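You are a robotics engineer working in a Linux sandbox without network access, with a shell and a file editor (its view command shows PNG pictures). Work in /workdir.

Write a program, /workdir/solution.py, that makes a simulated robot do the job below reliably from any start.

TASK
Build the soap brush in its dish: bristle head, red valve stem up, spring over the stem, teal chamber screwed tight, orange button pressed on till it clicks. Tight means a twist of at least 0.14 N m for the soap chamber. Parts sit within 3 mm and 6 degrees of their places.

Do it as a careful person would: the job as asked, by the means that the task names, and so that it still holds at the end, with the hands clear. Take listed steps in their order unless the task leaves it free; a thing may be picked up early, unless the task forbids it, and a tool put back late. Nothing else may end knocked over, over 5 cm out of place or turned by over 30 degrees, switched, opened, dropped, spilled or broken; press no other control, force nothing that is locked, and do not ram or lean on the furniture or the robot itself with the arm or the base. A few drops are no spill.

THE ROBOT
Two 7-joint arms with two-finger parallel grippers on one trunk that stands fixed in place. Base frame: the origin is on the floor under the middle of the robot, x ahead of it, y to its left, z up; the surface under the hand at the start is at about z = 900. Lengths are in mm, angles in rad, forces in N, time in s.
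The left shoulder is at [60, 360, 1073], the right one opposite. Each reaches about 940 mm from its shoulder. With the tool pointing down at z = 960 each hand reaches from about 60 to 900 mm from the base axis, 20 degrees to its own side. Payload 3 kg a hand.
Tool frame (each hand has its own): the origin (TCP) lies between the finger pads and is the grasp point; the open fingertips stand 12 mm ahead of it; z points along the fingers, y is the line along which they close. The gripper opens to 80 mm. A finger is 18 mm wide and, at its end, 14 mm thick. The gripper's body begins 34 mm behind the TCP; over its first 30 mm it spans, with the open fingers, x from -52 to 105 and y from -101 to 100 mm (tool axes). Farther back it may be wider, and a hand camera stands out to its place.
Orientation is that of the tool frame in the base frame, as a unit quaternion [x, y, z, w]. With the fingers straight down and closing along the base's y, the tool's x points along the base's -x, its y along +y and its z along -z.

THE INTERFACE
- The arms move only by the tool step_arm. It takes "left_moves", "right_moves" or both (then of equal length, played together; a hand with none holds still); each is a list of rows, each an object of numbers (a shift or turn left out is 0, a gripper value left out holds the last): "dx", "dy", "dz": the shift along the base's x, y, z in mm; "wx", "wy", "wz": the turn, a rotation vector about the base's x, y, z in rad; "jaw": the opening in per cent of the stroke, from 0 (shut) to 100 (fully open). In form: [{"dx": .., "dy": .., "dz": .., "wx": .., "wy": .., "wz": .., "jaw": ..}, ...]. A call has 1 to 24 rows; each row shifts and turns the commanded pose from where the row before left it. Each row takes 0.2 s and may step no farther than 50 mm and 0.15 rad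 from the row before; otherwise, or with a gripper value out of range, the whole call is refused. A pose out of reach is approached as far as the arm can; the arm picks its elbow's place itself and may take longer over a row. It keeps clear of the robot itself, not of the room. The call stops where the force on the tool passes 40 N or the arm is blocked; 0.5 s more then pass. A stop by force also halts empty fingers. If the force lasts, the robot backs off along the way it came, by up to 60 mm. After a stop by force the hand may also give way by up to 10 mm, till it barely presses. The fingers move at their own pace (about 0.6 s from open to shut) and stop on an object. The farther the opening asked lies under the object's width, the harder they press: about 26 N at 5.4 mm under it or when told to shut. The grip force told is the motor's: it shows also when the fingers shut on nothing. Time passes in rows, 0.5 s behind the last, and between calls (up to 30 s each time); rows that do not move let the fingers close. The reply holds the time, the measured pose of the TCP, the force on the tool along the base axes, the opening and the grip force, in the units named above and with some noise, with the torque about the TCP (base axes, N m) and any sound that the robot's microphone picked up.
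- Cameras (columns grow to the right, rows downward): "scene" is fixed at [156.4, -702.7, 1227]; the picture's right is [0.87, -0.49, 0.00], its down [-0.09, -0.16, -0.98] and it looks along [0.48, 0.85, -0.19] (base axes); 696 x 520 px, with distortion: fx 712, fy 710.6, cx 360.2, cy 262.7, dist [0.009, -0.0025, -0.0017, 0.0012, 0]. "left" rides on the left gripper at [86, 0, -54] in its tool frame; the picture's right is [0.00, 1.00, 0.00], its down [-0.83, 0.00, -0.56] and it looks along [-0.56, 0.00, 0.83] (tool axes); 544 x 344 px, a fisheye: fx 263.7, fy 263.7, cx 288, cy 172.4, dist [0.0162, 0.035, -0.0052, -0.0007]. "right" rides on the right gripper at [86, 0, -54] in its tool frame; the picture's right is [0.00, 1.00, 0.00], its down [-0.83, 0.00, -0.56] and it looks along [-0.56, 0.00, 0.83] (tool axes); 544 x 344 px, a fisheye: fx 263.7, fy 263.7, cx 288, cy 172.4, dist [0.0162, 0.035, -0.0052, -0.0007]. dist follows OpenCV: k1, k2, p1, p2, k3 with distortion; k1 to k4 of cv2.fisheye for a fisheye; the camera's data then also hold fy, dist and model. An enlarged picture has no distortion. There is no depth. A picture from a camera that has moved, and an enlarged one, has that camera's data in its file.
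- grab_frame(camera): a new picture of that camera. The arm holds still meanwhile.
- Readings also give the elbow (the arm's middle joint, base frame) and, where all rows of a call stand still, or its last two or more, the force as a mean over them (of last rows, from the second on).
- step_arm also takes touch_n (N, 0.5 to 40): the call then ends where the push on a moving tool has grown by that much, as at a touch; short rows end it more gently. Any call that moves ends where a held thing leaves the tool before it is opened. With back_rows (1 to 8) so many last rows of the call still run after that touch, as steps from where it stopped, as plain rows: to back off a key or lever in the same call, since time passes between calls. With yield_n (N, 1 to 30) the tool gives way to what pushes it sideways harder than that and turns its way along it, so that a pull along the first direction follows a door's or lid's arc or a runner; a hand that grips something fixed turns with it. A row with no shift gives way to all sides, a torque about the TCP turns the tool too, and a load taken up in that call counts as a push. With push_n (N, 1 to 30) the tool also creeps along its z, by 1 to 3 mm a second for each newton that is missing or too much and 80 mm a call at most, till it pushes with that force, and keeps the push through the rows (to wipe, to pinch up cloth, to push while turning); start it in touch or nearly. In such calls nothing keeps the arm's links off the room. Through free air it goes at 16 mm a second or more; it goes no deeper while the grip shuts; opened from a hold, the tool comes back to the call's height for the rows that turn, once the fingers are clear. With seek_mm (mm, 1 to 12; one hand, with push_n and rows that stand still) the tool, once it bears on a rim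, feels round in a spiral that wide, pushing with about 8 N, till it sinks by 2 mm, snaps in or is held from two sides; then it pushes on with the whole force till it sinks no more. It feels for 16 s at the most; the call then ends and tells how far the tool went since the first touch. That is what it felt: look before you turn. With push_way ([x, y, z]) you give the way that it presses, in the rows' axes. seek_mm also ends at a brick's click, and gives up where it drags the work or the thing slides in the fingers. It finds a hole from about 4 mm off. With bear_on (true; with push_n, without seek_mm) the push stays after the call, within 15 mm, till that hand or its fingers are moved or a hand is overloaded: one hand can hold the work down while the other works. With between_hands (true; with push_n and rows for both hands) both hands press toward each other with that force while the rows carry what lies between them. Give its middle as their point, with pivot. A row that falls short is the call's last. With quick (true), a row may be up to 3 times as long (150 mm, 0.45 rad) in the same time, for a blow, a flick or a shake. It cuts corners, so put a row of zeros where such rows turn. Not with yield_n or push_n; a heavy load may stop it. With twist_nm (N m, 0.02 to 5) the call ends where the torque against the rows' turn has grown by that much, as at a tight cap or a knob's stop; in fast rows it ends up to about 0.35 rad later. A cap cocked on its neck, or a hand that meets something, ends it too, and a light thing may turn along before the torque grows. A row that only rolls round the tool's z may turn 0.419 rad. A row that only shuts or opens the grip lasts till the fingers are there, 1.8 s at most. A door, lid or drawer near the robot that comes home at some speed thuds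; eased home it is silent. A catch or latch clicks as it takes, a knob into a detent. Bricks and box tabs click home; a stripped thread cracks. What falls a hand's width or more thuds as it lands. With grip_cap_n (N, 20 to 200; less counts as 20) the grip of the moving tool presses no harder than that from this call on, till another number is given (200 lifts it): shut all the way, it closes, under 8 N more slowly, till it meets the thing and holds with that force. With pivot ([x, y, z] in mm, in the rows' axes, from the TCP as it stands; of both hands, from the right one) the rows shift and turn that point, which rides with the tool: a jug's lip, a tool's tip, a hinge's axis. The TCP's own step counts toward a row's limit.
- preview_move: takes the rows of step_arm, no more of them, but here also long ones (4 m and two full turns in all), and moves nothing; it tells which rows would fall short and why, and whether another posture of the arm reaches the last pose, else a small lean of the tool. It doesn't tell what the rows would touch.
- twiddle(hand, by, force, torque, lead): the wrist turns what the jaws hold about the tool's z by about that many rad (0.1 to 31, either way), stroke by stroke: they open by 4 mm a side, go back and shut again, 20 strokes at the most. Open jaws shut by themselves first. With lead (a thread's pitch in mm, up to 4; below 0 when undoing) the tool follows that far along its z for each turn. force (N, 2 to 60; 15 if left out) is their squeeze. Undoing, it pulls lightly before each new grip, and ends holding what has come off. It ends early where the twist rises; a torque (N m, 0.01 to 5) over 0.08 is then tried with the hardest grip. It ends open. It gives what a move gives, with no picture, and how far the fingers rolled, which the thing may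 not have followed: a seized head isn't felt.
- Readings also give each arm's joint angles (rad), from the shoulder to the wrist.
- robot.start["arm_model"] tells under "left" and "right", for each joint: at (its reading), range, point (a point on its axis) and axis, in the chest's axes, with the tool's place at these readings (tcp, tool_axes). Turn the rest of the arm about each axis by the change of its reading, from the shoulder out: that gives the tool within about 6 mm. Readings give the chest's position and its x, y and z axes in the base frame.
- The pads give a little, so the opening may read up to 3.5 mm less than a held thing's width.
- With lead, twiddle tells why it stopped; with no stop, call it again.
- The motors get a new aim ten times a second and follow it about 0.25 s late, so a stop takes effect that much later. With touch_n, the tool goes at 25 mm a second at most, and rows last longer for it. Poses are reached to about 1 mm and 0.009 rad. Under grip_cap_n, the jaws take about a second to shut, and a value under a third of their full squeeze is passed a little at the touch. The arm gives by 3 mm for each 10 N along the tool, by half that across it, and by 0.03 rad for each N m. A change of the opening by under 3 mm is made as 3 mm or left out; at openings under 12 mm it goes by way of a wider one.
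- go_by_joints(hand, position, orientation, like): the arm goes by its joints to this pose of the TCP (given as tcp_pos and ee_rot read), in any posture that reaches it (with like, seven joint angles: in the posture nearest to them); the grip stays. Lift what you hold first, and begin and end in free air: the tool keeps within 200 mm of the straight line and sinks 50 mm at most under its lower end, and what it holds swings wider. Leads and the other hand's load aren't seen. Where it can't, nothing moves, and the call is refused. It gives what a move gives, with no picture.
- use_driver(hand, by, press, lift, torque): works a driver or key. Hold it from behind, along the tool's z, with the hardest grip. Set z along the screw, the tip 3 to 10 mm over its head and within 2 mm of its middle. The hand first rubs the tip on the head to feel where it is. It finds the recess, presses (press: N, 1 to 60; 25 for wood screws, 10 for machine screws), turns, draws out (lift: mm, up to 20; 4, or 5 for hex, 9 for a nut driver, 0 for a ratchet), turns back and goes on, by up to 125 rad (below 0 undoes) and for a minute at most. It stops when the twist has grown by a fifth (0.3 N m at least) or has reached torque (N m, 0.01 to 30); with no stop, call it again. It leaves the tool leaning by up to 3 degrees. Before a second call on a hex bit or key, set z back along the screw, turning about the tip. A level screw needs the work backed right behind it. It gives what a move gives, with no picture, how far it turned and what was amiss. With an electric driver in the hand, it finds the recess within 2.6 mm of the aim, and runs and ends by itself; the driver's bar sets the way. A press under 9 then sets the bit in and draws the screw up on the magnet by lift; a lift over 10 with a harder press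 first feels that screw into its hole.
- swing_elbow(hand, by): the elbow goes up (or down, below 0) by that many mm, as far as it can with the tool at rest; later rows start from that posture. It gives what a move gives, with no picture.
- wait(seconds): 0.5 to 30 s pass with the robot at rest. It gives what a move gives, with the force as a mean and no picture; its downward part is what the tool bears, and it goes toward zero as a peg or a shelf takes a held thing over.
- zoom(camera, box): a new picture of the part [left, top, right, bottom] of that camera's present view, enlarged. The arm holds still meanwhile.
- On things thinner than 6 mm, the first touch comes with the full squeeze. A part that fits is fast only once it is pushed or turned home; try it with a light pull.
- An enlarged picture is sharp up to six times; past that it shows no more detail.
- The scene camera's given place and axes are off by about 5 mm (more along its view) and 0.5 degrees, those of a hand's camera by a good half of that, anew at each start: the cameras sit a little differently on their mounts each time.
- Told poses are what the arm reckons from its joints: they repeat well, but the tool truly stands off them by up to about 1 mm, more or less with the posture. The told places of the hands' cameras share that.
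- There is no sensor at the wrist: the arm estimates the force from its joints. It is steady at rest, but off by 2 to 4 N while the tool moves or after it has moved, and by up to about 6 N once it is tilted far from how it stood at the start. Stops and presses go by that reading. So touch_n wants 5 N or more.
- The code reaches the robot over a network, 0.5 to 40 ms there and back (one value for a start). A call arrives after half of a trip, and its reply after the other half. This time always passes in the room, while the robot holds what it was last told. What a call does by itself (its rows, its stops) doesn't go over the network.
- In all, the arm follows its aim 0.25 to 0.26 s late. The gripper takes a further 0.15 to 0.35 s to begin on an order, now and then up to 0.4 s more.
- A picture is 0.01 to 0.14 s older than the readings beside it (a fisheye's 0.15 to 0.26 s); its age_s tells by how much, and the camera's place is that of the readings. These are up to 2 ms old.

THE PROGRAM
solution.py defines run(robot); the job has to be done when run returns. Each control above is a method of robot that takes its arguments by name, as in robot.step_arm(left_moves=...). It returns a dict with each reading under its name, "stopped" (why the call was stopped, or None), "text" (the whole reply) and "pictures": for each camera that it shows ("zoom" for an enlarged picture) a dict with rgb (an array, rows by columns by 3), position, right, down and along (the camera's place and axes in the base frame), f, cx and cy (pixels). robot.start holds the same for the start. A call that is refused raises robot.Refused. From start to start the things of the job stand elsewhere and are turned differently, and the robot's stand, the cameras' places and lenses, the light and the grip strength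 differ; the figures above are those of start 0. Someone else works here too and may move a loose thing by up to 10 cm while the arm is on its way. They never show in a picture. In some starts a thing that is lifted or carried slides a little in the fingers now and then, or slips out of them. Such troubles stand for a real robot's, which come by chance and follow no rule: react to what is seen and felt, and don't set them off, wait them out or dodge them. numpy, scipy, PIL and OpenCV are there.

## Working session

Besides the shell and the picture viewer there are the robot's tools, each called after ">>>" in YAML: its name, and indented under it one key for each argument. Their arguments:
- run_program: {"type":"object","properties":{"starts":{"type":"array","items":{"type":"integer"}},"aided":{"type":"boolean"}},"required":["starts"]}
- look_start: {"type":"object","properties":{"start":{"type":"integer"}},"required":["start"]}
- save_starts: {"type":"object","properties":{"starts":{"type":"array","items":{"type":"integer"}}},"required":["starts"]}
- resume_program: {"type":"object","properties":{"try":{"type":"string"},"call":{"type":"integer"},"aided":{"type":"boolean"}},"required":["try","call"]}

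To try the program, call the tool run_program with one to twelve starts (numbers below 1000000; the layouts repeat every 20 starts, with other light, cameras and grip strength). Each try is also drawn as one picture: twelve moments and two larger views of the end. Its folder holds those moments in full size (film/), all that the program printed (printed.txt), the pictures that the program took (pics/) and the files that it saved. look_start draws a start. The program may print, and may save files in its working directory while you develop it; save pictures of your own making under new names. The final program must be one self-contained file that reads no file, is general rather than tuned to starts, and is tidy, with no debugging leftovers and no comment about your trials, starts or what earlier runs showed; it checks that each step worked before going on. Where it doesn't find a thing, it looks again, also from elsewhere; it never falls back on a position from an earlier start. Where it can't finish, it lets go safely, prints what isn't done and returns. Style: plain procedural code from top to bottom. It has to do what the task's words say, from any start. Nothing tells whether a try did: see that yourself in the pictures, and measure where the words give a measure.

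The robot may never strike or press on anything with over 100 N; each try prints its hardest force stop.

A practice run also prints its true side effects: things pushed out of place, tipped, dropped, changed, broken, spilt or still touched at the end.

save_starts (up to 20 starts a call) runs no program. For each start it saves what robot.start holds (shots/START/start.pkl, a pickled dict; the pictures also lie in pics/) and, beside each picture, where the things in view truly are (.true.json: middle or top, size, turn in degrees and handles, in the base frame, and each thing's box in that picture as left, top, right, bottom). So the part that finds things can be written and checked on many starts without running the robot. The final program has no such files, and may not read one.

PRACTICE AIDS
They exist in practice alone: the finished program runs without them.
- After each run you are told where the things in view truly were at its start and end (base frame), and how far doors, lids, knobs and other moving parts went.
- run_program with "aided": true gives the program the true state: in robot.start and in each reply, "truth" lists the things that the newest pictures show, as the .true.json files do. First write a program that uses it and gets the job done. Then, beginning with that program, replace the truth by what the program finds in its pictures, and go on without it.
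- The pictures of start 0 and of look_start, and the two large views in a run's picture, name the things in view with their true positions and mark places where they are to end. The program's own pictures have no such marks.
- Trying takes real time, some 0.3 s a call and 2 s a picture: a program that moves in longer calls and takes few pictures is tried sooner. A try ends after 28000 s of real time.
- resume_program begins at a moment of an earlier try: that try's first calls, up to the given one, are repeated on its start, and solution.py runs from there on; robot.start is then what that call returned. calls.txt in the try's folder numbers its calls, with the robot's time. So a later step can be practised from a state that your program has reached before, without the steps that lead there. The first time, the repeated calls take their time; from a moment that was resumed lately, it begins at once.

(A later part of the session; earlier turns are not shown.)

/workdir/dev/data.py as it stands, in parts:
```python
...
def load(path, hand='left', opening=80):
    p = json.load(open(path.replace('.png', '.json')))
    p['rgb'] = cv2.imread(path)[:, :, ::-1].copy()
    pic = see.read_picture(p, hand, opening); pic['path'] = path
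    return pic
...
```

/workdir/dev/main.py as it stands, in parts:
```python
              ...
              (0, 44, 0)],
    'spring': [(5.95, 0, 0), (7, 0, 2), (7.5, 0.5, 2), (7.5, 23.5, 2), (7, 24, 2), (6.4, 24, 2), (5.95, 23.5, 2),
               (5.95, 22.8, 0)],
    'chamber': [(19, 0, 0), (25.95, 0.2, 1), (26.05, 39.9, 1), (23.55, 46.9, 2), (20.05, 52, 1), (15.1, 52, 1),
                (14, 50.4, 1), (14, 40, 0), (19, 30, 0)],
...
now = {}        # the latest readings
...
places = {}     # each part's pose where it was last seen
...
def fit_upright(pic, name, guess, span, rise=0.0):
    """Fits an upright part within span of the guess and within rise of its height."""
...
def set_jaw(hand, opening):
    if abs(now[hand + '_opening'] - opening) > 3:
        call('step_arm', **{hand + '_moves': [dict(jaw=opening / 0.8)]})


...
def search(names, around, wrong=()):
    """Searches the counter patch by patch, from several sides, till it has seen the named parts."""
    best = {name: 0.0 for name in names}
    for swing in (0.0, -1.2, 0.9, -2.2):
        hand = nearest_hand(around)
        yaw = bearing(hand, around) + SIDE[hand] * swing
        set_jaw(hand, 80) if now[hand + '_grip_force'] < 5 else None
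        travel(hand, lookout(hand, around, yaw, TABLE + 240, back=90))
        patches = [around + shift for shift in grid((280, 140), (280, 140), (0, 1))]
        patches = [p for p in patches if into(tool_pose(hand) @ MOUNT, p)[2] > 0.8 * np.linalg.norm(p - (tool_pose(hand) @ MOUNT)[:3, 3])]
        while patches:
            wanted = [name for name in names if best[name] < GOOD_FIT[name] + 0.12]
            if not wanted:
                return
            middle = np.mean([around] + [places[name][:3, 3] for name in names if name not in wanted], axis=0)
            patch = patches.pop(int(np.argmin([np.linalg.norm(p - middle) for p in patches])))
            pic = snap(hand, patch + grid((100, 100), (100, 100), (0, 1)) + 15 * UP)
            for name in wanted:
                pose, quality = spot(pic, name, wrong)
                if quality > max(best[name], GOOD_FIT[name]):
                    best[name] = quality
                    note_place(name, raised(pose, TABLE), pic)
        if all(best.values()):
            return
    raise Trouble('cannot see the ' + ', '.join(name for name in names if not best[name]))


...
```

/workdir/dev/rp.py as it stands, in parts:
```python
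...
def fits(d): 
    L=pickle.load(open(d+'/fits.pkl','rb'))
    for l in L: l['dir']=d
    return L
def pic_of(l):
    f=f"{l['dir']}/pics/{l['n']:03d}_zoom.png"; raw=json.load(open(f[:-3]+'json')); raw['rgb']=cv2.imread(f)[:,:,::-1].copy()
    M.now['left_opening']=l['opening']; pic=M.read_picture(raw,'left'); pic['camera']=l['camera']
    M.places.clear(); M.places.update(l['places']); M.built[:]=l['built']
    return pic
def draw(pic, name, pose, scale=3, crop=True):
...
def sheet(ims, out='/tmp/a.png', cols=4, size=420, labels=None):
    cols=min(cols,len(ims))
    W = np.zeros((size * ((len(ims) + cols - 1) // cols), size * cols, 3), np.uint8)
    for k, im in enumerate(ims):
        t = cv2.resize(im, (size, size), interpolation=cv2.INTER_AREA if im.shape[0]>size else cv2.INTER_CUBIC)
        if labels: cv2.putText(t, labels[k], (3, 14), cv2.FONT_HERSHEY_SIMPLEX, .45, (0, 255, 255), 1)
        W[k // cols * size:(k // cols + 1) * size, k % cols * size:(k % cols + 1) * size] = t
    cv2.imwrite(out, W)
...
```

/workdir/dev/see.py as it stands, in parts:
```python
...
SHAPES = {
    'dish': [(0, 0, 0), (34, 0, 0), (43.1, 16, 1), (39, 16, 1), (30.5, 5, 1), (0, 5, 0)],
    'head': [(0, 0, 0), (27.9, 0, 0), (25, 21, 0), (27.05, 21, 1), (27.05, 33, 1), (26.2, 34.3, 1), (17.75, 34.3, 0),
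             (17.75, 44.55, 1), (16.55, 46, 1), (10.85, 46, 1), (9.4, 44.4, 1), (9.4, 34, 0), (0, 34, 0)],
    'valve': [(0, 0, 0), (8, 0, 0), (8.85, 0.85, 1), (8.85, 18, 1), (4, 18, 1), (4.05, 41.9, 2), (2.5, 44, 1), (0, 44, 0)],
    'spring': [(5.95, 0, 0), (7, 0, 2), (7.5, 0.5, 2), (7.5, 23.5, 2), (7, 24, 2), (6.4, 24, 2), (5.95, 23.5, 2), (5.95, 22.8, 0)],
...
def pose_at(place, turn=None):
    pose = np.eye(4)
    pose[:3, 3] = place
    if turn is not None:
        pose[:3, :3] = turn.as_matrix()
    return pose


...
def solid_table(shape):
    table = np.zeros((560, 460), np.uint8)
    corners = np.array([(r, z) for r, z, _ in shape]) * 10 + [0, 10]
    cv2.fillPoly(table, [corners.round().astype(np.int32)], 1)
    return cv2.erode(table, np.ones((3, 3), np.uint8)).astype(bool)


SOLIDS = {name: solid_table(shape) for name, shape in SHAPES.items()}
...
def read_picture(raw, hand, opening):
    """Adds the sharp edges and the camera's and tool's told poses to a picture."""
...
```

```bash
cd /workdir && sed -n 310,490p dev/main.py
```

```text
    pose, _ = slide(pic, name, guess, grid((1.4, 0.35), (0.7, 0.35), (0.7, 0.35)) @ pic['tool'][:3, :3].T, 2.0)
    best = refine(pic, name, pose, [0.5, 0.5, 0.5, 0.01, 0.01, 1e-4])
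    if best[1] > GOOD_FIT[name] + 0.12:
        return best
    for swing in np.radians([0, -4, 4, -8, 8, -12, 12, -16, 16]):
        pose = nudged(guess, np.r_[0, 0, 0, swing * pic['tool'][:3, 1]], GRIP_HEIGHT[name])
        pose, _ = slide(pic, name, pose, grid((4, 0.7), (0.7, 0.7), (12, 0.7)) @ pic['tool'][:3, :3].T, 3.0)
        pose, quality = refine(pic, name, pose, [1, 1, 1, 0.03, 0.03, 1e-4])
        if quality > best[1] + 0.03:
            best = pose, quality
    return best


def spot(pic, name, wrong):
    """The likeliest place of a part that stands on the counter, anywhere in the picture, and its quality."""
    eye = pic['camera'][:3, 3]
    spots = grid((500, 1.5), (500, 1.5), (0, 1)) + [eye[0], eye[1], TABLE]
    spots = spots[values_at(pic, tint(pic, name), spots + TINT_HEIGHT[name] * UP) > 0.5]
    for other, pose in places.items():
        if other != name and not (other in built and name == 'dish'):
            spots = spots[np.hypot(*(spots - pose[:3, 3])[:, :2].T) > RADIUS[other]]
    for pose in wrong:
        spots = spots[np.hypot(*(spots - pose[:3, 3])[:, :2].T) > 12]
    tiles = np.round(spots[:, :2] / 40) @ [1000, 1]
    found = []
    for tile in np.unique(tiles):
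        chosen = spots[tiles == tile]
        found.append(slide(pic, name, pose_at(chosen.mean(0)), chosen - chosen.mean(0), 2.0))
    fits = [(None, 0.0)]
    for pose, _ in sorted(found, key=lambda f: -f[1])[:3]:
        pose, _ = slide(pic, name, pose, view_shifts(pic, pose, (2, 0.4), (6, 2)), 1.2)
        fits.append(refine(pic, name, pose, [3, 3, 3, 1e-4, 1e-4, 1e-4]))
    return max(fits, key=lambda f: f[1])


# ---------------------------------------------------------------- moving

def call(name, **arguments):
    reply = getattr(now['robot'], name)(**arguments)
    now.update(reply)
    if reply.get('heard'):
        sounds.append(str(reply['heard']))
    return reply


def tool_pose(hand):
    return pose_at(now[hand + '_tcp_pos'], Rot.from_quat(now[hand + '_ee_rot']))


def tool_turn(yaw, lean=0.0):
    """Fingers down, the camera looking along yaw, and the fingers leaning that way by lean."""
    return Rot.from_euler('ZY', [yaw, -lean]) * Rot.from_quat([0, 1, 0, 0])


def shoulder(hand):
    return np.array([60.0, 360.0 * SIDE[hand], 1073.0])


def bearing(hand, place):
    x, y, _ = place - shoulder(hand)
    return np.arctan2(y, x)


def middle_yaw(hand, place):
    """The yaw at which the last joint is in the middle of its range."""
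    return bearing(hand, place) - SIDE[hand] * np.pi / 4


def wrapped(angle):
    return (angle + np.pi) % (2 * np.pi) - np.pi


def yaw_of(hand, tool):
    middle = middle_yaw(hand, tool[:3, 3])
    return middle + wrapped(np.arctan2(-tool[0, 1], tool[1, 1]) - middle)


def stretch(hand, tool):
    """The distance from shoulder to wrist at this pose of the tool; the straight arm spans 719."""
    flange = tool[:3, 3] - 207 * tool[:3, 2] - shoulder(hand)
    along = flange @ tool[:3, 2]
    return np.hypot(along, np.linalg.norm(flange - along * tool[:3, 2]) - 88)


def play(hand, rows, **options):
    """Plays the rows; returns why they were stopped, or None."""
    for first in range(0, len(rows), 24):
        stopped = call('step_arm', **{hand + '_moves': rows[first:first + 24]}, **options)['stopped']
        if stopped:
            break
    aim[hand] = tool_pose(hand)
    return stopped


def move(hand, goal, step=30.0, touch=None):
    """Moves the tool straight to the goal. With touch, it may end at a touch and tells whether it did."""
    start = aim[hand]
    yaws = yaw_of(hand, start), yaw_of(hand, goal)
    leans = [Rot.from_euler('z', -yaw) * turn_of(pose) for yaw, pose in zip(yaws, (start, goal))]
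    lean, shift = (leans[1] * leans[0].inv()).as_rotvec(), goal[:3, 3] - start[:3, 3]
    count = int(max(np.linalg.norm(shift) / step, np.hypot(yaws[1] - yaws[0], np.linalg.norm(lean)) / 0.14)) + 1
    turns = [Rot.from_euler('z', yaws[0] + t * (yaws[1] - yaws[0])) * Rot.from_rotvec(t * lean) * leans[0]
             for t in np.linspace(0, 1, count + 1)]
    rows = [dict(zip(('dx', 'dy', 'dz', 'wx', 'wy', 'wz'), np.r_[shift / count, (b * a.inv()).as_rotvec()].tolist()))
            for a, b in zip(turns, turns[1:])]
    stopped = play(hand, rows, touch_n=touch) if touch else play(hand, rows + [{}, {}])
    if touch and stopped and 'as was asked' in stopped:
        return True
    miss = goal[:3, 3] - aim[hand][:3, 3]
    if stopped or np.linalg.norm(miss) > 6:
        raise Trouble(f'the {hand} hand did not get there ({stopped or "out of reach"})')
    aim[hand] = pose_at(-miss / 2) @ goal
    return False


def set_jaw(hand, opening):
    if abs(now[hand + '_opening'] - opening) > 3:
        call('step_arm', **{hand + '_moves': [dict(jaw=opening / 0.8)]})


def raised(pose, height):
    return pose_at((height - pose[2, 3]) * UP) @ pose


def top_of(name):
    return skin(name, places[name])[:, 2].max()


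def travel(hand, goal, hanging=12.0):
    """Goes to the goal over the tops of all parts; hanging is how far the hand's load reaches below the TCP."""
    other = 'left' if hand == 'right' else 'right'
    safe = max([TABLE + 52] + [top_of(name) for name in built]) + 14
    park = pose_at([380, 440 * SIDE[other], 1220], tool_turn(0))
    if apart(aim[other], park) > 20:
        if aim[other][2, 3] < safe + 25:
            move(other, raised(aim[other], safe + 30))
        move(other, park, step=45)
    if apart(aim[hand], goal) > 15 or abs(yaw_of(hand, aim[hand]) - yaw_of(hand, goal)) > 0.2:
        level = safe + hanging
        if aim[hand][2, 3] < level - 2:
            move(hand, raised(aim[hand], level))
        if goal[2, 3] < level - 2:
            move(hand, raised(goal, level))
    move(hand, goal)


def snap(hand, points):
    """An enlarged picture of these points from the hand's fisheye camera."""
    lens = now['robot'].start['pictures'][hand]
    x, y, z = into(tool_pose(hand) @ MOUNT, points).T
    off_axis = np.hypot(x, y) + 1e-9
    angle = np.arctan2(off_axis, z)
    bent = angle * np.polyval([*lens['dist'][::-1], 1], angle ** 2)
    pixels = np.c_[x, y] * (lens['f'] * bent / off_axis)[:, None] + [lens['cx'], lens['cy']]
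    size = np.array(lens['rgb'].shape[1::-1])
    half = int(np.clip(np.ptp(pixels, axis=0).max() / 2, 55, 125))
    middle = np.clip((pixels.min(0) + pixels.max(0)) / 2, half, size - half).astype(int)
    reply = call('zoom', camera=hand, box=np.r_[middle - half, middle + half].tolist())
    return read_picture(reply['pictures']['zoom'], hand)


# ---------------------------------------------------------------- finding

def nearest_hand(place):
    """The hand at work, unless the place is much handier for the other one."""
    def effort(hand):
        return max(np.linalg.norm((place - shoulder(hand))[:2]), 720) + 40 * (aim[hand][2, 3] > 1200)
    return min(SIDE, key=effort)


def lookout(hand, place, yaw, height, back=0.0):
    """A pose in reach from which the hand's camera looks at the place."""
    way = np.array([np.cos(yaw), np.sin(yaw), 0])
    tool = raised(pose_at(place - back * way, tool_turn(yaw)), height)
    while stretch(hand, tool) > 700:
        toward = (shoulder(hand) - tool[:3, 3]) * [1, 1, 0]
        tool = pose_at(5 * toward / np.linalg.norm(toward)) @ tool
    return tool


def note_place(name, pose, pic):
```

```bash
cd /workdir && head -60 runs/016_start1/printed.txt | cut -c1-220; head -30 runs/016_start1/calls.txt | cut -c1-200
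```

```text
>> search
    1 t2 r n9  [ 379.7 -439.8 1219.8] yaw-0 lean0.1 o79.9 F[0.6 0.1 0.8] Tz-0.03  
    2 t4 l n8  [ 458.7   35.1 1140.5] yaw-39 lean0.2 o79.9 F[ 1.   0.8 -1.3] Tz0.09  
    3   spot dish q0.58 [435.2 66.1 895.7 t0.0] true [434 64 900-916 t0]  1.6s
    3   spot valve q0.70 [529.2 95.8 896.0 t0.0] true [528 94 900-944 t0]  0.2s
    3   spot spring q0.67 [617.6 4.6 887.4 t0.0] true [609 5 900-924 t0]  0.3s
    3   spot chamber q0.60 [541.2 -135.9 894.8 t0.0] true [539 -137 900-952 t0]  0.7s
    3   spot button q0.91 [512.0 -21.6 895.2 t0.0] true [510 -23 900-923 t0]  0.2s
   17 t34 l n11  [ 556.6   64.3 1140. ] yaw-108 lean0.2 o79.9 F[ 0.7  1.7 -2. ] Tz0.05  
   20   spot head q0.54 [353.0 138.0 895.3 t0.0] true [352 139 900-946 t0]  1.5s
>> pick head
>> calibrate left
   21 t43 l n16  [434.6  65.3 999.7] yaw2 lean0.0 o79.9 F[ 1.3  2.  -1.4] Tz0.05  
   22   fit_upright dish q0.68 [434.6 66.1 895.3 t0.0] true [434 64 900-916 t0]  0.4s
   23 t46 l n13  [434.5  65.  999.8] yaw-78 lean0.2 o79.9 F[ 1.   1.5 -1.8] Tz0.2  
   24   fit_upright dish q0.63 [435.2 63.5 895.5 t0.0] true [434 64 900-916 t0]  0.4s
   25 t50 l n12  [ 435.4   63.8 1000.4] yaw-153 lean0.2 o79.9 F[ 1.1  0.6 -0.5] Tz0.18  
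   26   fit_upright dish q0.61 [433.4 62.7 895.4 t0.0] true [434 64 900-916 t0]  0.3s
   offsets {'left': array([ 1.1, -1.5, -4.6])}
   27 t51 l n1  [ 435.4   63.7 1000.4] yaw-153 lean0.2 o75.9 F[ 1.1  0.7 -0.5] Tz0.18  
   28 t55 l n17  [353.4 138.5 977.5] yaw-37 lean0.2 o75.9 F[ 2.9  1.6 -0.7] Tz0.11  
   29 t56 l n3  [352.7 138.1 975.7] yaw-37 lean0.2 o75.9 F[ 2.6  0.5 -1.5] Tz0.11  
   30   fit_upright head q0.62 [352.0 139.1 900.2 t0.0] true [352 139 900-946 t0]  0.2s
   31 t58 l n3  [351.8 139.1 966.1] yaw-37 lean0.2 o75.9 F[-0.8  1.2 -0.3] Tz0.19  
   32 t60 l n7 {'touch_n': 7} [351.7 139.8 933.1] yaw-37 lean0.1 o75.9 F[ 1.5  0.4 -1.3] Tz0.1  
   33 t61 l n1  [351.8 139.8 933.2] yaw-37 lean0.1 o52.7 F[ 1.6  0.3 -1.4] Tz0.12  
>> put left head 0.0
   34 t63 l n5  [351.5 139.4 999.1] yaw-37 lean0.1 o52.7 F[ 1.2  1.3 -0.5] Tz0.17  
   35 t64 l n6  [433.   64.4 998.6] yaw-38 lean0.2 o52.7 F[ 0.5  1.8 -2. ] Tz0.16  
   36 t66 l n3  [433.6  64.4 971.3] yaw-39 lean0.2 o52.7 F[ 0.7  0.2 -0.9] Tz0.04  
   37   fit_held head q0.54 [433.8 63.9 938.8 t0.2] true [434 64 938-984 t0] held [ 0.1 -0.2 33. ] guess [-0.6  0.1 33. ] 0.1s
   37   fit_upright dish q0.64 [433.6 64.2 900.1 t0.0] true [434 64 900-916 t0]  0.1s
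   38 t67 l n3  [433.3  64.6 954.3] yaw-39 lean0.7 o52.7 F[-1.7  0.5 -1.8] Tz0.12  
   39 t69 l n7 {'touch_n': 6} [434.2  64.4 938.5] yaw-39 lean0.7 o52.7 F[ 1.1 -0.2  0.8] Tz0.18 STOP stopped in row 7 (left hand): the force on the tool changed by as much as was asked; the commanded pose now li 
   40 t70 l n1  [434.2  64.5 938.5] yaw-39 lean0.7 o75.6 F[1.1 0.1 0.7] Tz0.19  
   41 t72 l n4  [433.5  64.7 979.5] yaw-39 lean0.6 o75.6 F[-0.1  0.9 -1.3] Tz0.05  
   42   fit_upright head q0.59 [434.7 64.4 905.5 t0.2] true [435 65 905-951 t0]  0.2s
>> pick valve
   43 t74 l n1  [433.6  64.7 979.5] yaw-39 lean0.6 o31.9 F[-0.1  0.9 -1.2] Tz0.04  
   44 t75 l n6  [528.3  96.  977.7] yaw-29 lean0.2 o31.9 F[ 1.   1.9 -1.7] Tz0.27  
   45 t76 l n3  [529.5  95.5 973.8] yaw-29 lean0.2 o31.9 F[ 1.8  0.  -0.1] Tz0.28  
   46   fit_upright valve q0.68 [527.8 93.5 900.0 t0.0] true [528 94 900-944 t0]  0.1s
   47 t78 l n3  [527.7  93.2 964.1] yaw-29 lean0.2 o31.9 F[1.6 0.9 0.3] Tz0.33  
   48 t79 l n6 {'touch_n': 7} [527.8  93.7 935. ] yaw-29 lean0.2 o31.9 F[ 0.9  1.9 -1.1] Tz0.14  
   49 t80 l n1  [527.8  93.7 934.9] yaw-29 lean0.2 o7.3 F[ 1.  2. -1.] Tz0.13  
>> put left valve 0.0
   50 t82 l n5  [ 527.5   93.8 1001.1] yaw-29 lean0.2 o7.3 F[ 2.9  0.6 -2.1] Tz0.06  
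   51 t84 l n6  [ 434.6   64.3 1009. ] yaw-38 lean0.5 o7.3 F[ 2.5  0.6 -1.9] Tz0.18  
   52   fit_held valve q0.58 [434.8 64.5 974.5 t0.3] true [435 65 974-1018 t0] held [ 0.2 -0.4 34.8] guess [-0.1 -0.1 34.9] 0.0s
   52   fit_upright head q0.50 [434.5 64.8 905.5 t0.2] true [435 65 905-951 t0]  0.1s
   53 t85 l n3  [434.6  64.7 991. ] yaw-38 lean0.7 o7.3 F[ 0.9  1.1 -1.3] Tz0.06  
   54 t87 l n7 {'touch_n': 6} [434.8  64.9 973.8] yaw-38 lean0.7 o7.3 F[1.9 1.6 0.3] Tz0.11 STOP stopped in row 7 (left hand): the force on the tool changed by as much as was asked; the commanded pose now li 
   55 t88 l n1  [434.7  64.9 973.7] yaw-38 lean0.7 o32.4 F[1.9 1.5 0. ] Tz0.1  
   56 t89 l n4  [ 434.5   64.8 1010.6] yaw-38 lean0.7 o32.4 F[ 1.1 -0.2 -0.9] Tz0.02  
   57   fit_upright valve q0.65 [434.8 65.0 939.6 t0.1] true [435 65 939-983 t0]  0.1s
>> pick spring
   58 t92 l n9  [ 617.1    4.7 1009.1] yaw-2 lean0.3 o32.4 F[ 1.1  1.3 -0.9] Tz0.1  
   59 t93 l n4  [617.3   4.7 954. ] yaw-2 lean0.3 o32.4 F[ 1.5  0.5 -1. ] Tz0.08  
   60   fit_upright spring q0.36 [609.3 4.3 900.0 t0.0] true [609 5 900-924 t0]  0.1s
>> search
1 2.4 s step_arm
2 4.5 s step_arm
3 4.5 s zoom
4 9.0 s zoom
5 10.5 s zoom
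6 12.5 s zoom
7 14.4 s zoom
8 16.3 s zoom
9 17.9 s zoom
10 20.2 s zoom
11 22.4 s zoom
12 23.9 s zoom
13 25.4 s zoom
14 26.3 s zoom
15 28.1 s zoom
16 29.8 s zoom
17 34.4 s step_arm
18 34.4 s zoom
19 35.9 s zoom
20 37.4 s zoom
21 42.7 s step_arm
22 42.7 s zoom
23 46.2 s step_arm
24 46.2 s zoom
25 49.6 s step_arm
26 49.6 s zoom
27 51.2 s step_arm
28 55.1 s step_arm
29 56.2 s step_arm
30 56.2 s zoom
```

```bash
cd /workdir && python3 - <<'E'
import re
s=open('dev/rp.py').read()
s=s.replace('''    f=f"{l['dir']}/pics/{l['n']:03d}_zoom.png"; raw''','''    zs=[int(x.split()[0]) for x in open(l['dir']+'/calls.txt') if x.split()[-1]=='zoom']
    f=sorted(glob.glob(l['dir']+'/pics/*_zoom.png'))[zs.index(l['n'])]; raw''')
open('dev/rp.py','w').write(s)
E
grep -n "spring" runs/016_start1/printed.txt | cut -c1-150 | head -30; python3 dev/rp.py runs/016_start1 60 60f 3:spring 63
```

```text
6:    3   spot spring q0.67 [617.6 4.6 887.4 t0.0] true [609 5 900-924 t0]  0.3s
56:>> pick spring
59:   60   fit_upright spring q0.36 [609.3 4.3 900.0 t0.0] true [609 5 900-924 t0]  0.1s
64:   64   spot spring q0.78 [614.8 2.3 889.0 t0.0] true [609 5 900-924 t0]  0.3s
65:Trying again: the spring was not where it had been seen.
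66:>> pick spring
70:   68   fit_upright spring q0.34 [609.4 4.3 900.0 t0.0] true [609 5 900-924 t0]  0.1s
75:   72   spot spring q0.73 [614.0 2.9 889.7 t0.0] true [609 5 900-924 t0]  0.2s
76:Trying again: the spring was not where it had been seen.
77:>> pick spring
81:   76   fit_upright spring q0.37 [611.2 4.1 900.0 t0.0] true [609 5 900-924 t0]  0.1s
86:   80   spot spring q0.73 [615.5 2.1 887.4 t0.0] true [609 5 900-924 t0]  0.2s
87:Trying again: the spring was not where it had been seen.
88:>> pick spring
92:   84   fit_upright spring q0.37 [609.3 4.2 900.0 t0.0] true [609 5 900-924 t0]  0.0s
97:   88   spot spring q0.73 [614.0 2.2 889.0 t0.0] true [609 5 900-924 t0]  0.2s
98:Trying again: the spring was not where it had been seen.
99:>> pick spring
103:   92   fit_upright spring q0.35 [609.5 4.2 900.0 t0.0] true [609 5 900-924 t0]  0.1s
108:   96   spot spring q0.65 [614.1 2.9 889.4 t0.0] true [609 5 900-924 t0]  0.3s
109:Trying again: the spring was not where it had been seen.
110:>> pick spring
114:  100   fit_upright spring q0.36 [609.4 4.1 900.0 t0.0] true [609 5 900-924 t0]  0.1s
119:  104   spot spring q0.73 [615.4 1.9 887.6 t0.0] true [609 5 900-924 t0]  0.2s
120:Trying again: the spring was not where it had been seen.
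121:Not done: gave up on install('spring', []).
123:END dish[434 64 900-916 t0] head[435 64 905-951 t0] valve[435 65 939-983 t0] spring[609 5 900-924 t0] chamber[539 -137 900-952 t0] button[510 -23 
```

View /tmp/a.png

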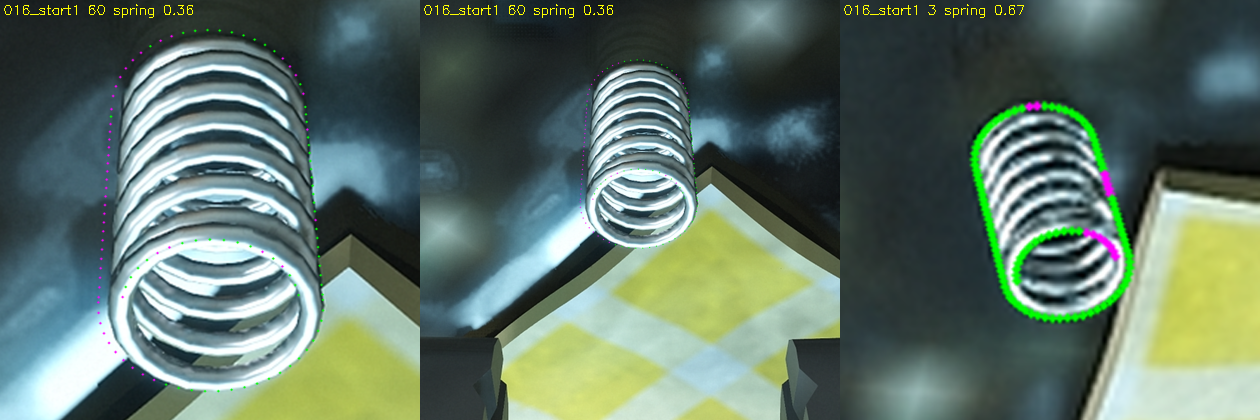

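```bash
cd /workdir && cat dev/ba2.py | head -90; cat dev/data.py; python3 -c "
import json
t=json.load(open('shots/1/pics/000_left.true.json')) if __import__('os').path.exists('shots/1/pics/000_left.true.json') else None
print(t)" | cut -c1-1500; ls shots/1 shots/1/pics
```

```text
import sys,time,pickle,os; sys.path.insert(0,'dev')
import numpy as np, see, data, cv2
from scipy.spatial.transform import Rotation as Rot
np.set_printoptions(precision=2,suppress=True,linewidth=160)
obs=pickle.load(open('/tmp/obs.pkl','rb'))
use=sys.argv[1].split(','); free=sys.argv[2].split(',') if len(sys.argv)>2 else []
runs=sorted({o['run'] for o in obs})
idx={}; prior=[]; x0=[]
def add(key,v,s): idx[key]=len(x0); x0.extend(v); prior.extend(s)
for r in runs: add(('m',r),[0]*6,[4]*3+[.01]*3)
for o in obs:
    k=('o',o['run'],o['name'],o['true'])
    if k not in idx: add(k,[*o['true'],900],[1,1,.15])
FIX={('dish',2):(0.3,0.01),('valve',6):(.3,.01),('chamber',4):(.3,.01),('head',8):(.3,.01)}
for n in see.SHAPES:
    for k,(r,z,kind) in enumerate(see.SHAPES[n]):
        s=(1,1) if kind and n in free else (1e-4,1e-4)
        if r==0: s=(1e-4,s[1])
        if (n,k) in FIX and n in free: s=FIX[n,k]
        add(('s',n,k),[r,z],s)
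x0=np.array(x0,float); prior=np.array(prior); x=x0.copy()
def cam(o,x): m=x[idx['m',o['run']]:][:6]; return o['pic']['told']@see.pose_at(m[:3],Rot.from_rotvec(m[3:]))
def shape(n,x): return x[idx['s',n,0]:][:2*len(see.SHAPES[n])].reshape(-1,2)
def world(o,x,tags):
    S=shape(o['name'],x); k=tags[:,0].astype(int); t=tags[:,1:2]; a=tags[:,2]
    rz=S[k]*(1-t)+S[np.minimum(k+1,len(S)-1)]*t
    return np.c_[rz[:,0]*np.cos(a),rz[:,0]*np.sin(a),rz[:,1]]+x[idx['o',o['run'],o['name'],o['true']]:][:3]
U=[o for o in obs if o['name'] in use]
for it in range(12):
    for n in see.SHAPES:
        see.SHAPES[n]=[(r,z,k[2]) for (r,z),k in zip(shape(n,x),see.SHAPES[n])]; see.SOLIDS[n]=see.solid_table(see.SHAPES[n])
    A=np.diag(1/prior**2); b=(x0-x)/prior**2; st={}
    for o in U:
        pic=o['pic']; n=o['name']; io=idx['o',o['run'],n,o['true']]; im=idx['m',o['run']]; i_s=idx['s',n,0]
        if it==0: pic['camera']=pic['told']; pose=o['pose']
        else:
            pic['camera']=cam(o,x); pose=see.pose_at(x[io:io+3])
            if it<4: pose,_=see.slide(pic,n,pose,{},see.view_shifts(pic,pose,(.8,.1),(0,1)),1.2)
        tags=[]; P,N=see.seen_outline(pic,n,pose,{},1.0,tags); tags=np.array(tags)
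        if len(P)<20: continue
        E,w=see.match_edges(pic,P,N,2.0 if it<7 else 1.2)
        def res(x): pic['camera']=cam(o,x); return ((see.project(pic,world(o,x,tags))-E)*N).sum(1)
        r0=res(x); cols=list(range(im,im+6))+list(range(io,io+3))+list(range(i_s,i_s+2*len(see.SHAPES[n])))
        J=[]
        for c in cols:
            d=1e-3 if prior[c]>.02 else 1e-5; y=x.copy(); y[c]+=d; J.append((res(y)-r0)/d)
        J=np.array(J); w=w*.3; A[np.ix_(cols,cols)]+=J*w@J.T; b[cols]-=J*w@r0
        st.setdefault(n,[]).append((w.mean()/.3,np.sqrt((w*r0**2).sum()/w.sum())))
    x+=np.linalg.solve(A,b)
    if it%4==3: print(it,{n:np.mean(v,0) for n,v in st.items()})
for r in runs: m=x[idx['m',r]:][:6]; print(r,m[:3],np.degrees(m[3:]))
for k,i in idx.items():
    if k[0]=='o' and k[2] in use: print(k[1],k[2],x[i:i+3]-x0[i:i+3],end=' | ')
print()
for n in free: print(n,[(round(float(r),2),round(float(z),2),k[2]) for (r,z),k in zip(shape(n,x),see.SHAPES[n])])
for o in obs:
    o['pic']['camera']=cam(o,x); o['pic']['blurred']={}; o['ba']=see.pose_at(x[idx['o',o['run'],o['name'],o['true']]:][:3])
    if o['name'] not in use:
        p,_=see.slide(o['pic'],o['name'],o['ba'],{},see.grid((2.5,.25),(2.5,.25),(0,1)),1.5); o['ba'],_=see.refine(o['pic'],o['name'],p,{},[2,2,1e-3,1e-5,1e-5,1e-5])
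pickle.dump(obs,open('/tmp/obs2.pkl','wb'))
import json, glob, numpy as np, cv2
import see
def load(path, hand='left', opening=80):
    p = json.load(open(path.replace('.png', '.json')))
    p['rgb'] = cv2.imread(path)[:, :, ::-1].copy()
    pic = see.read_picture(p, hand, opening); pic['path'] = path
    return pic
def run_pics(d):
    L = json.load(open(d + '/log.json')); files = sorted(glob.glob(d + '/pics/*_zoom.png'))
    assert len(files) == len(L['log'])
    return [dict(l, file=f) for l, f in zip(L['log'], files)], L['truth']
def draw(pic, items, scale=2, crop=True):
    im = cv2.resize(pic['rgb'][:, :, ::-1], None, fx=scale, fy=scale, interpolation=cv2.INTER_CUBIC); allp=[]
    for name, pose, others in items:
        P, N = see.seen_outline(pic, name, pose, others, 1.0)
        if not len(P): continue
        e, t = see.match_edges(pic, P, N, 1.2)
        for (u, v), w in zip(see.project(pic, P), t):
            cv2.circle(im, (int((u + .5) * scale * 4), int((v + .5) * scale * 4)), 5, (0, 255, 0) if w > .3 else (255, 0, 255), -1, cv2.LINE_AA, 2); allp.append((u,v))
    if crop and allp:
        a=np.array(allp)*scale; c=(a.min(0)+a.max(0))/2; h=(a.max(0)-a.min(0)).max()/2+15
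        im=cv2.getRectSubPix(im,(int(2*h),int(2*h)),tuple(map(float,c)))
    return im
def sheet(ims, out, cols=4, size=450, labels=None):
    W = np.zeros((size * ((len(ims) + cols - 1) // cols), size * cols, 3), np.uint8)
    for k, im in enumerate(ims):
        t = cv2.resize(im, (size, size), interpolation=cv2.INTER_AREA if im.shape[0]>size else cv2.INTER_CUBIC)
        if labels: cv2.putText(t, labels[k], (3, 14), cv2.FONT_HERSHEY_SIMPLEX, .45, (0, 255, 255), 1)
        W[k // cols * size:(k // cols + 1) * size, k % cols * size:(k % cols + 1) * size] = t
    cv2.imwrite(out, W)
{'time_s': 0.0, 'things': [{'name': 'brush dish', 'centre': [434.0, 64.0, 908.0], 'size': [86.0, 86.0, 16.0], 'yaw': 136.0, 'tilt': 0, 'foot_top_z': [900.0, 916.0], 'box': [152, 45, 220, 115]}, {'name': 'bristle head', 'centre': [352.0, 139.0, 923.0], 'size': [56.0, 56.0, 46.0], 'yaw': -10.0, 'tilt': 0, 'foot_top_z': [900.0, 946.0], 'box': [209, -15, 265, 37]}, {'name': 'brush valve', 'centre': [528.0, 94.0, 922.0], 'size': [18.0, 18.0, 44.0], 'yaw': -121.0, 'tilt': 0, 'foot_top_z': [900.0, 944.0], 'box': [209, 136, 225, 158]}, {'name': 'valve spring', 'centre': [609.0, 5.0, 912.0], 'size': [15.0, 15.0, 24.0], 'yaw': -18.0, 'tilt': 0, 'foot_top_z': [900.0, 924.0], 'box': [166, 182, 179, 198]}, {'name': 'soap chamber', 'centre': [539.0, -137.0, 926.0], 'size': [52.0, 52.0, 52.0], 'yaw': -112.0, 'tilt': 0, 'foot_top_z': [900.0, 952.0], 'box': [68, 138, 108, 179]}, {'name': 'push button', 'centre': [510.0, -23.0, 912.0], 'size': [40.0, 40.0, 24.0], 'yaw': 55.0, 'tilt': 0, 'foot_top_z': [900.0, 923.0], 'box': [128, 122, 156, 150]}, {'name': 'kitchen scale tare button', 'centre': [584.0, 118.0, 919.0], 'handles': [[584.0, 118.0, 921.0]], 'moves': 'slides', 'axis': [0.0, 0.0, -1.0], 'now': -0.0, 'shut_open':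 [0.0, 2.0], 'box': [232, 175, 244, 186]}, {'name': 'kitchen scale', 'centre': [601.0, 219.0, 909.0], 'size': [170.0, 220.0, 18.0], 'yaw': -42.0, 'tilt': 0, 'foot_top_z': [900.0, 918.0], 'box': [220, 108, 384, 242]}, {'name': 'kitchen roll', 'centre': [750.0, 424.0, 1024.0], 'si
shots/1:
pics
start.pkl

shots/1/pics:
000_left.json
000_left.png
000_left.true.json
000_right.json
000_right.png
000_right.true.json
000_scene.json
000_scene.png
000_scene.true.json
```

View /workdir/runs/016_start1/pics/074_zoom.png

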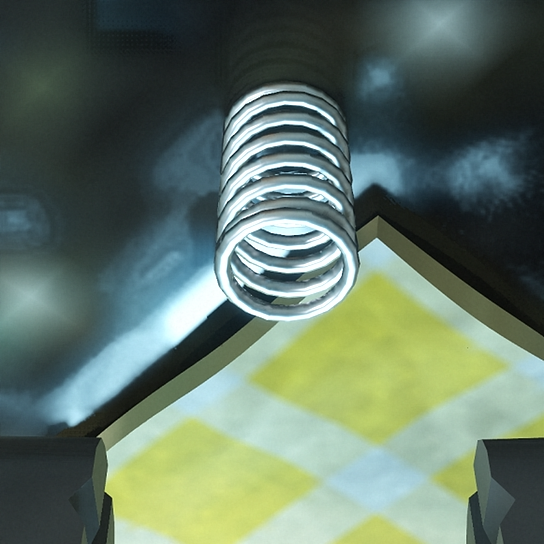

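```bash
cd /workdir && cat > dev/sp.py <<'E'
import sys,pickle; sys.path.insert(0,'dev')
import numpy as np, main as M, rp, json, cv2
L=[l for l in rp.fits('runs/016_start1') if l['name']=='spring' and l['f']=='fit_upright']
pics=[(rp.pic_of(l),l['pose']) for l in L[:3]]
obs=pickle.load(open('/tmp/obs2.pkl','rb')) if __import__('os').path.exists('/tmp/obs2.pkl') else []
print(len(obs))
import see
for o in obs:
    if o['name']=='spring':
        f=o['pic']['path']; raw=json.load(open(f[:-3]+'json')); raw['rgb']=cv2.imread(f)[:,:,::-1].copy(); M.now['left_opening']=80
        p=M.read_picture(raw,'left'); p['camera']=o['pic']['camera']; pics.append((p,M.pose_at([*o['true'],900])))
M.places.clear()
def setshape(c,w,top,bot):
    k=.414*w
    M.SHAPES['spring']=[(c-w,bot,0),(c+k,bot,2),(c+w,bot+w-k,2),(c+w,top-w+k,2),(c+k,top,2),(c-k,top,2),(c-w,top-w+k,2),(c-w,top-w-k,2),(c-k,top-2*w,0)]
    M.SOLIDS['spring']=M.solid_table(M.SHAPES['spring'])
def score(x):
    setshape(*x); return [M.fit_upright(p,'spring',g,2)[1] for p,g in pics]
if __name__=='__main__':
    x=np.array([6.45,.7,24,0]); best=np.mean(score(x)); print(len(pics),best)
    for step in (.2,.1,.05):
        for rep in range(2):
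            for k in range(4):
                for s in (1,-1):
                    y=x.copy(); y[k]+=s*step*(2 if k>1 else 1); b=np.mean(score(y))
                    if b>best: x,best=y,b; print(x,best); break
    print(np.round(score(x),2))
    ims=[];lab=[]
    for p,g in pics[2:22]:
        pose,q=M.fit_upright(p,'spring',g,10); ims.append(rp.draw(p,'spring',pose)); lab.append(f'{q:.2f} {(pose-g)[:2,3].round(1)}')
    rp.sheet(ims,cols=5,size=300,labels=lab)
E
time python3 dev/sp.py
```

```text
123
22 0.5558937288058408
[ 6.25  0.7  24.    0.  ] 0.5750856466808366
[ 6.25  0.5  24.    0.  ] 0.5899485592051562
[ 6.25  0.5  24.4   0.  ] 0.595069650216799
[ 6.25  0.5  24.4   0.4 ] 0.6011481409841446
[ 6.45  0.5  24.4   0.4 ] 0.609147963808963
[ 6.45  0.5  24.    0.4 ] 0.6211767250230383
[ 6.55  0.5  24.    0.4 ] 0.6266011231819618
[ 6.55  0.5  23.8   0.4 ] 0.6335539074155554
[0.55 0.55 0.52 0.67 0.65 0.67 0.66 0.66 0.69 0.67 0.68 0.74 0.59 0.53 0.71 0.58 0.62 0.65 0.68 0.65 0.58 0.66]
real	0m23.683s
user	0m22.823s
sys	0m1.105s
```

View /tmp/a.png

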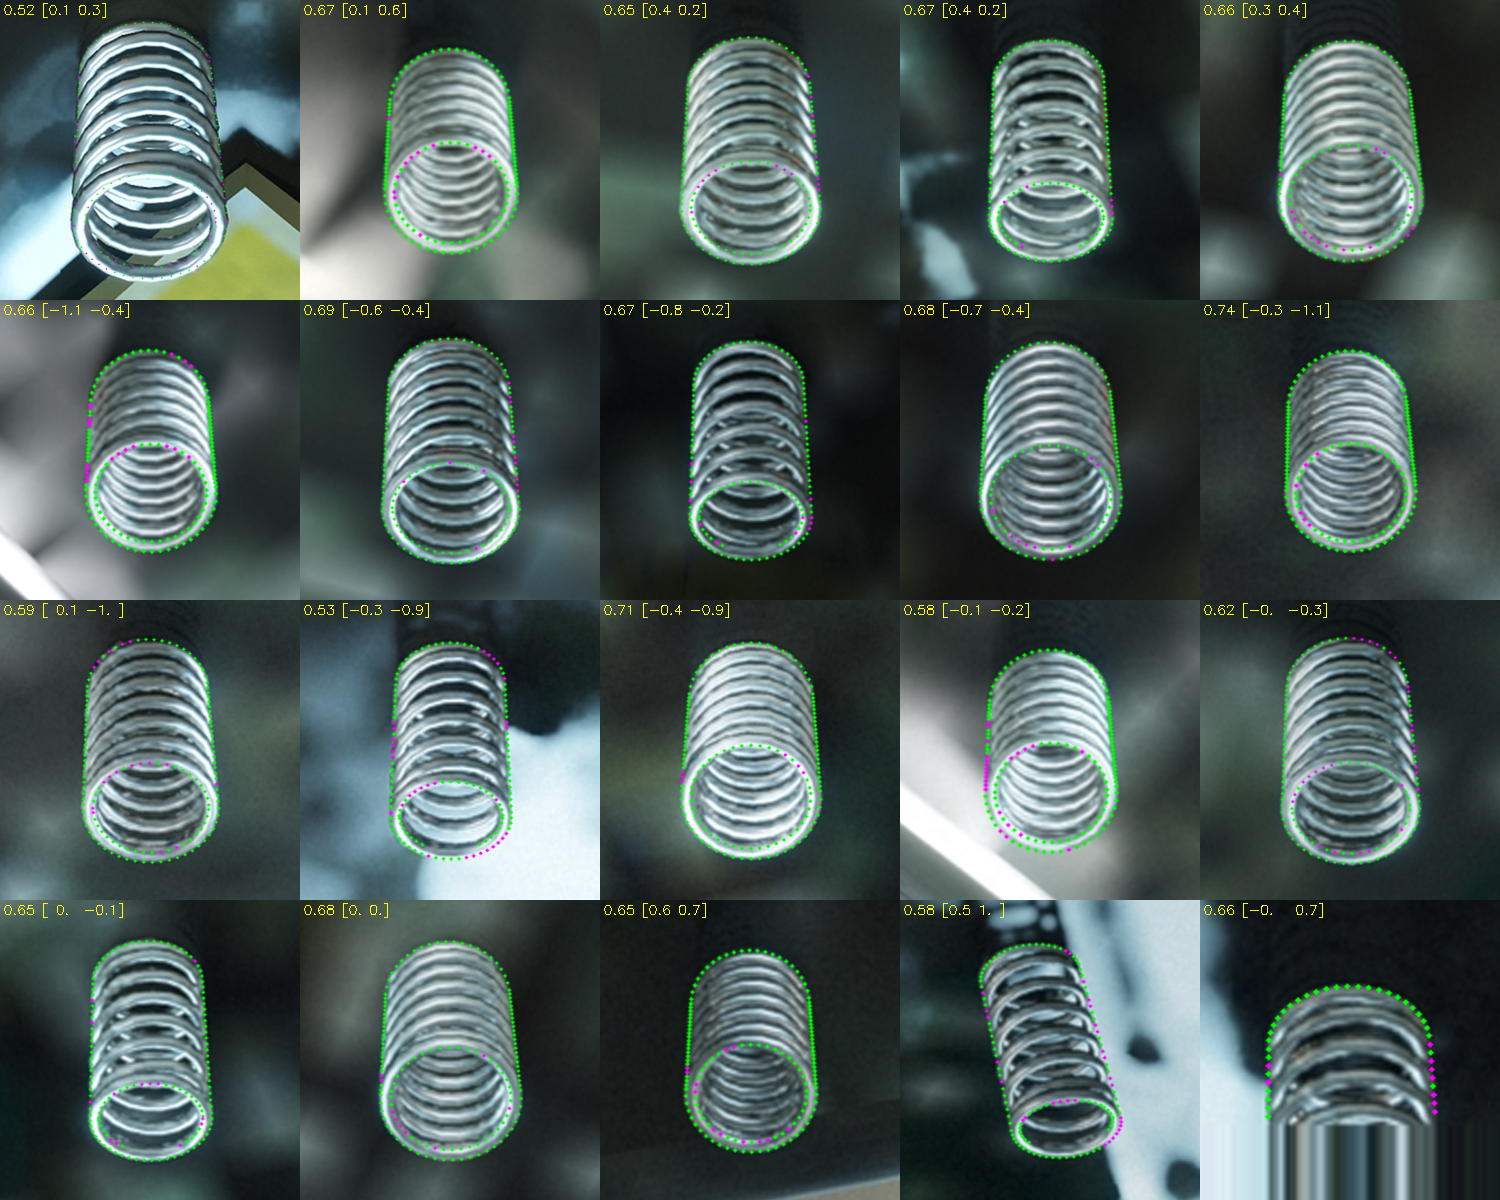

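```bash
cd /workdir && python3 - <<'E'
s=open('dev/main.py').read()
old=s[s.index("    'spring': [(5.95"):s.index("    'chamber': [(19")]
s=s.replace(old,"""    'spring': [(6, 0.3, 0), (6.8, 0.3, 2), (7.1, 0.6, 2), (7.1, 23.6, 2), (6.8, 23.9, 2), (6.3, 23.9, 2), (6, 23.6, 2),
               (6, 23.1, 2), (6.3, 22.8, 0)],
""")
s=s.replace("""        set_jaw(hand, 80) if now[hand + '_grip_force'] < 5 else None
""","""        if now[hand + '_grip_force'] < 5:
            set_jaw(hand, 80)
""")
open('dev/main.py','w').write(s)
E
cat dev/main.py dev/wrap.py > solution.py
```

```text
(no output)
```

>>> run_program:
  starts: [1]
  aided: true

```text
start 1: the program ran to its end; ended at 271 s after 174 calls; force stops 0; side effects: none; picture: runs/017_start1/film.png
truly, at the start (base frame, mm): brush dish middle [434.0, 64.0, 908.0], turned 136.0 degrees; bristle head middle [352.0, 139.0, 923.0], turned -10.0 degrees; brush valve middle [528.0, 94.0, 922.0], turned -121.0 degrees; valve spring middle [609.0, 5.0, 912.0], turned -18.0 degrees; soap chamber middle [539.0, -137.0, 926.0], turned -112.0 degrees; push button middle [510.0, -23.0, 912.0], turned 55.0 degrees; kitchen scale tare button middle [584.0, 118.0, 919.0], slid to -0.0 (shut 0.0, open 2.0); kitchen scale middle [601.0, 219.0, 909.0], turned -42.0 degrees; kitchen roll middle [750.0, 424.0, 1024.0], turned -45.0 degrees; dish cloth middle [755.0, 16.0, 904.0], its own corners [[621.0, 16.0, 903.0], [755.0, -118.0, 904.0], [886.0, 18.0, 903.0], [755.0, 146.0, 903.0]], 100% lying open; mug of coffee middle [902.0, -138.0, 947.0], turned -75.0 degrees; milk jug middle [799.0, 269.0, 950.0], turned -135.0 degrees
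truly, at the end (base frame, mm): brush dish middle [436.0, 64.0, 908.0], turned 134.0 degrees; bristle head middle [437.0, 64.0, 928.0], turned -59.0 degrees; brush valve middle [437.0, 64.0, 961.0], turned -166.0 degrees; valve spring middle [438.0, 63.0, 969.0], turned -88.0 degrees; soap chamber middle [437.0, 64.0, 965.0], turned -149.0 degrees; push button middle [437.0, 64.0, 997.0], turned 27.0 degrees; kitchen scale tare button middle [584.0, 118.0, 919.0], slid to -0.0 (shut 0.0, open 2.0); kitchen scale middle [601.0, 219.0, 909.0], turned -42.0 degrees; dish cloth middle [755.0, 16.0, 904.0], its own corners [[621.0, 16.0, 903.0], [755.0, -118.0, 904.0], [886.0, 18.0, 903.0], [755.0, 146.0, 903.0]], 100% lying open
truly, parts that move: kitchen scale tare button slides from 0 (shut) to 2 (open) mm: -0 at the start, -0 to -0 on the way, -0 at the end; blender speed dial turns from 0 (shut) to 120 (open) degrees: 0 at the start, 0 to 0 on the way, 0 at the end; dial turns from 0 (shut) to 355 (open) degrees: 0 at the start, 0 to 0 on the way, 0 at the end; left crockery cupboard door turns from 0 (shut) to 100 (open) degrees: 0 at the start, 0 to 0 on the way, 0 at the end
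  [ 434.7   65.  1035.9] yaw-38 lean2.4 o59.7 F[-0.2  0.8 -1.7] Tz0.22  
  153   fit_upright button q0.89 [434.3 65.5 986.7 t0.2] true [434 66 986-1010 t0]  0.1s
>> press
  154   fit_upright button q0.89 [434.2 65.5 986.8 t0.2] true [434 66 986-1010 t0]  0.1s
  155 t246 l n3  [ 434.    65.8 1034.9] yaw-38 lean0.2 o59.7 F[ 0.4  0.6 -0.5] Tz0.27  
  156 t247 l n1  [ 434.    65.9 1034.8] yaw-38 lean0.2 o0.0 F[ 0.3  0.6 -0.6] Tz0.27  
  157 t250 l n15 {'touch_n': 6} [ 434.2   66.  1021.9] yaw-38 lean0.2 o0.0 F[ 1.8  1.8 -0.1] Tz0.24 STOP stopped in row 12 (left hand): the force on the tool changed by as much as was asked; the commanded pose now l 
  158 t251 l n3  [ 433.6   65.  1035.1] yaw-38 lean0.2 o0.0 F[ 0.6  1.6 -1.4] Tz0.17  
  159 t254 l n15 {'touch_n': 12} [ 435.    64.6 1020.8] yaw-38 lean0.2 o0.0 F[1.  1.4 0.1] Tz0.11 STOP stopped in row 15 (left hand): the force on the tool changed by as much as was asked; the commanded pose now l HEARD snap
  160 t256 l n3  [ 433.7   65.6 1034.7] yaw-38 lean0.4 o0.0 F[ 1.3  1.9 -1.6] Tz0.0  
>> centre
  161   fit_upright dish q0.80 [435.9 63.9 900.1 t0.0] true [436 64 900-916 t0]  0.1s
  162   fit_upright chamber q0.58 [434.4 65.3 939.7 t0.4] true [434 65 939-991 t0]  0.1s
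  163 t257 l n1  [ 433.7   65.6 1034.6] yaw-38 lean0.4 o74.0 F[ 1.4  1.8 -1.6] Tz0.0  
  164 t258 l n3  [ 433.7   65.5 1028. ] yaw-38 lean0.4 o74.0 F[0.9 1.1 0.1] Tz0.05  
  165 t261 l n10 {'touch_n': 7} [433.5  65.4 982. ] yaw-38 lean0.4 o74.0 F[1.5 0.7 0.4] Tz0.09  
  166 t262 l n1  [433.5  65.4 982.1] yaw-38 lean0.4 o51.3 F[1.6 0.7 0.5] Tz0.08  
  167 t264 l n3  [433.3  65.5 984.9] yaw-38 lean0.4 o51.3 F[ 0.8  1.3 -1.9] Tz0.02  
  168 t265 l n3  [435.2  64.1 984.7] yaw-38 lean0.4 o51.3 F[ 0.2  1.3 -1.3] Tz0.09  
  169 t266 l n4 {'touch_n': 6} [435.7  63.7 981.9] yaw-38 lean0.4 o51.3 F[-0.4  2.5  3.9] Tz0.09  
  170 t268 l n1  [435.7  63.7 982. ] yaw-38 lean0.4 o60.2 F[ 1.2  1.3 -2.3] Tz0.08  
  171 t269 l n4  [ 435.4   63.9 1036.7] yaw-38 lean0.4 o60.2 F[ 1.9  0.6 -1.4] Tz0.09  
  172   fit_upright dish q0.74 [435.8 64.1 900.1 t0.0] true [436 64 900-916 t0]  0.1s
  173   fit_upright chamber q0.57 [436.3 63.8 939.7 t0.4] true [437 64 939-991 t0]  0.2s
The brush is built.
  174 t271 l n6  [ 435.2   63.8 1149. ] yaw-38 lean0.4 o60.2 F[ 2.4  0.9 -1.4] Tz0.0  
CPU 41.185574145 SOUNDS ['snap']
END dish[436 64 900-916 t0] head[437 64 905-951 t0] valve[437 64 939-983 t0] spring[438 63 957-981 t0] chamber[437 64 939-991 t0] button[437 64 985-1009 t0]
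```

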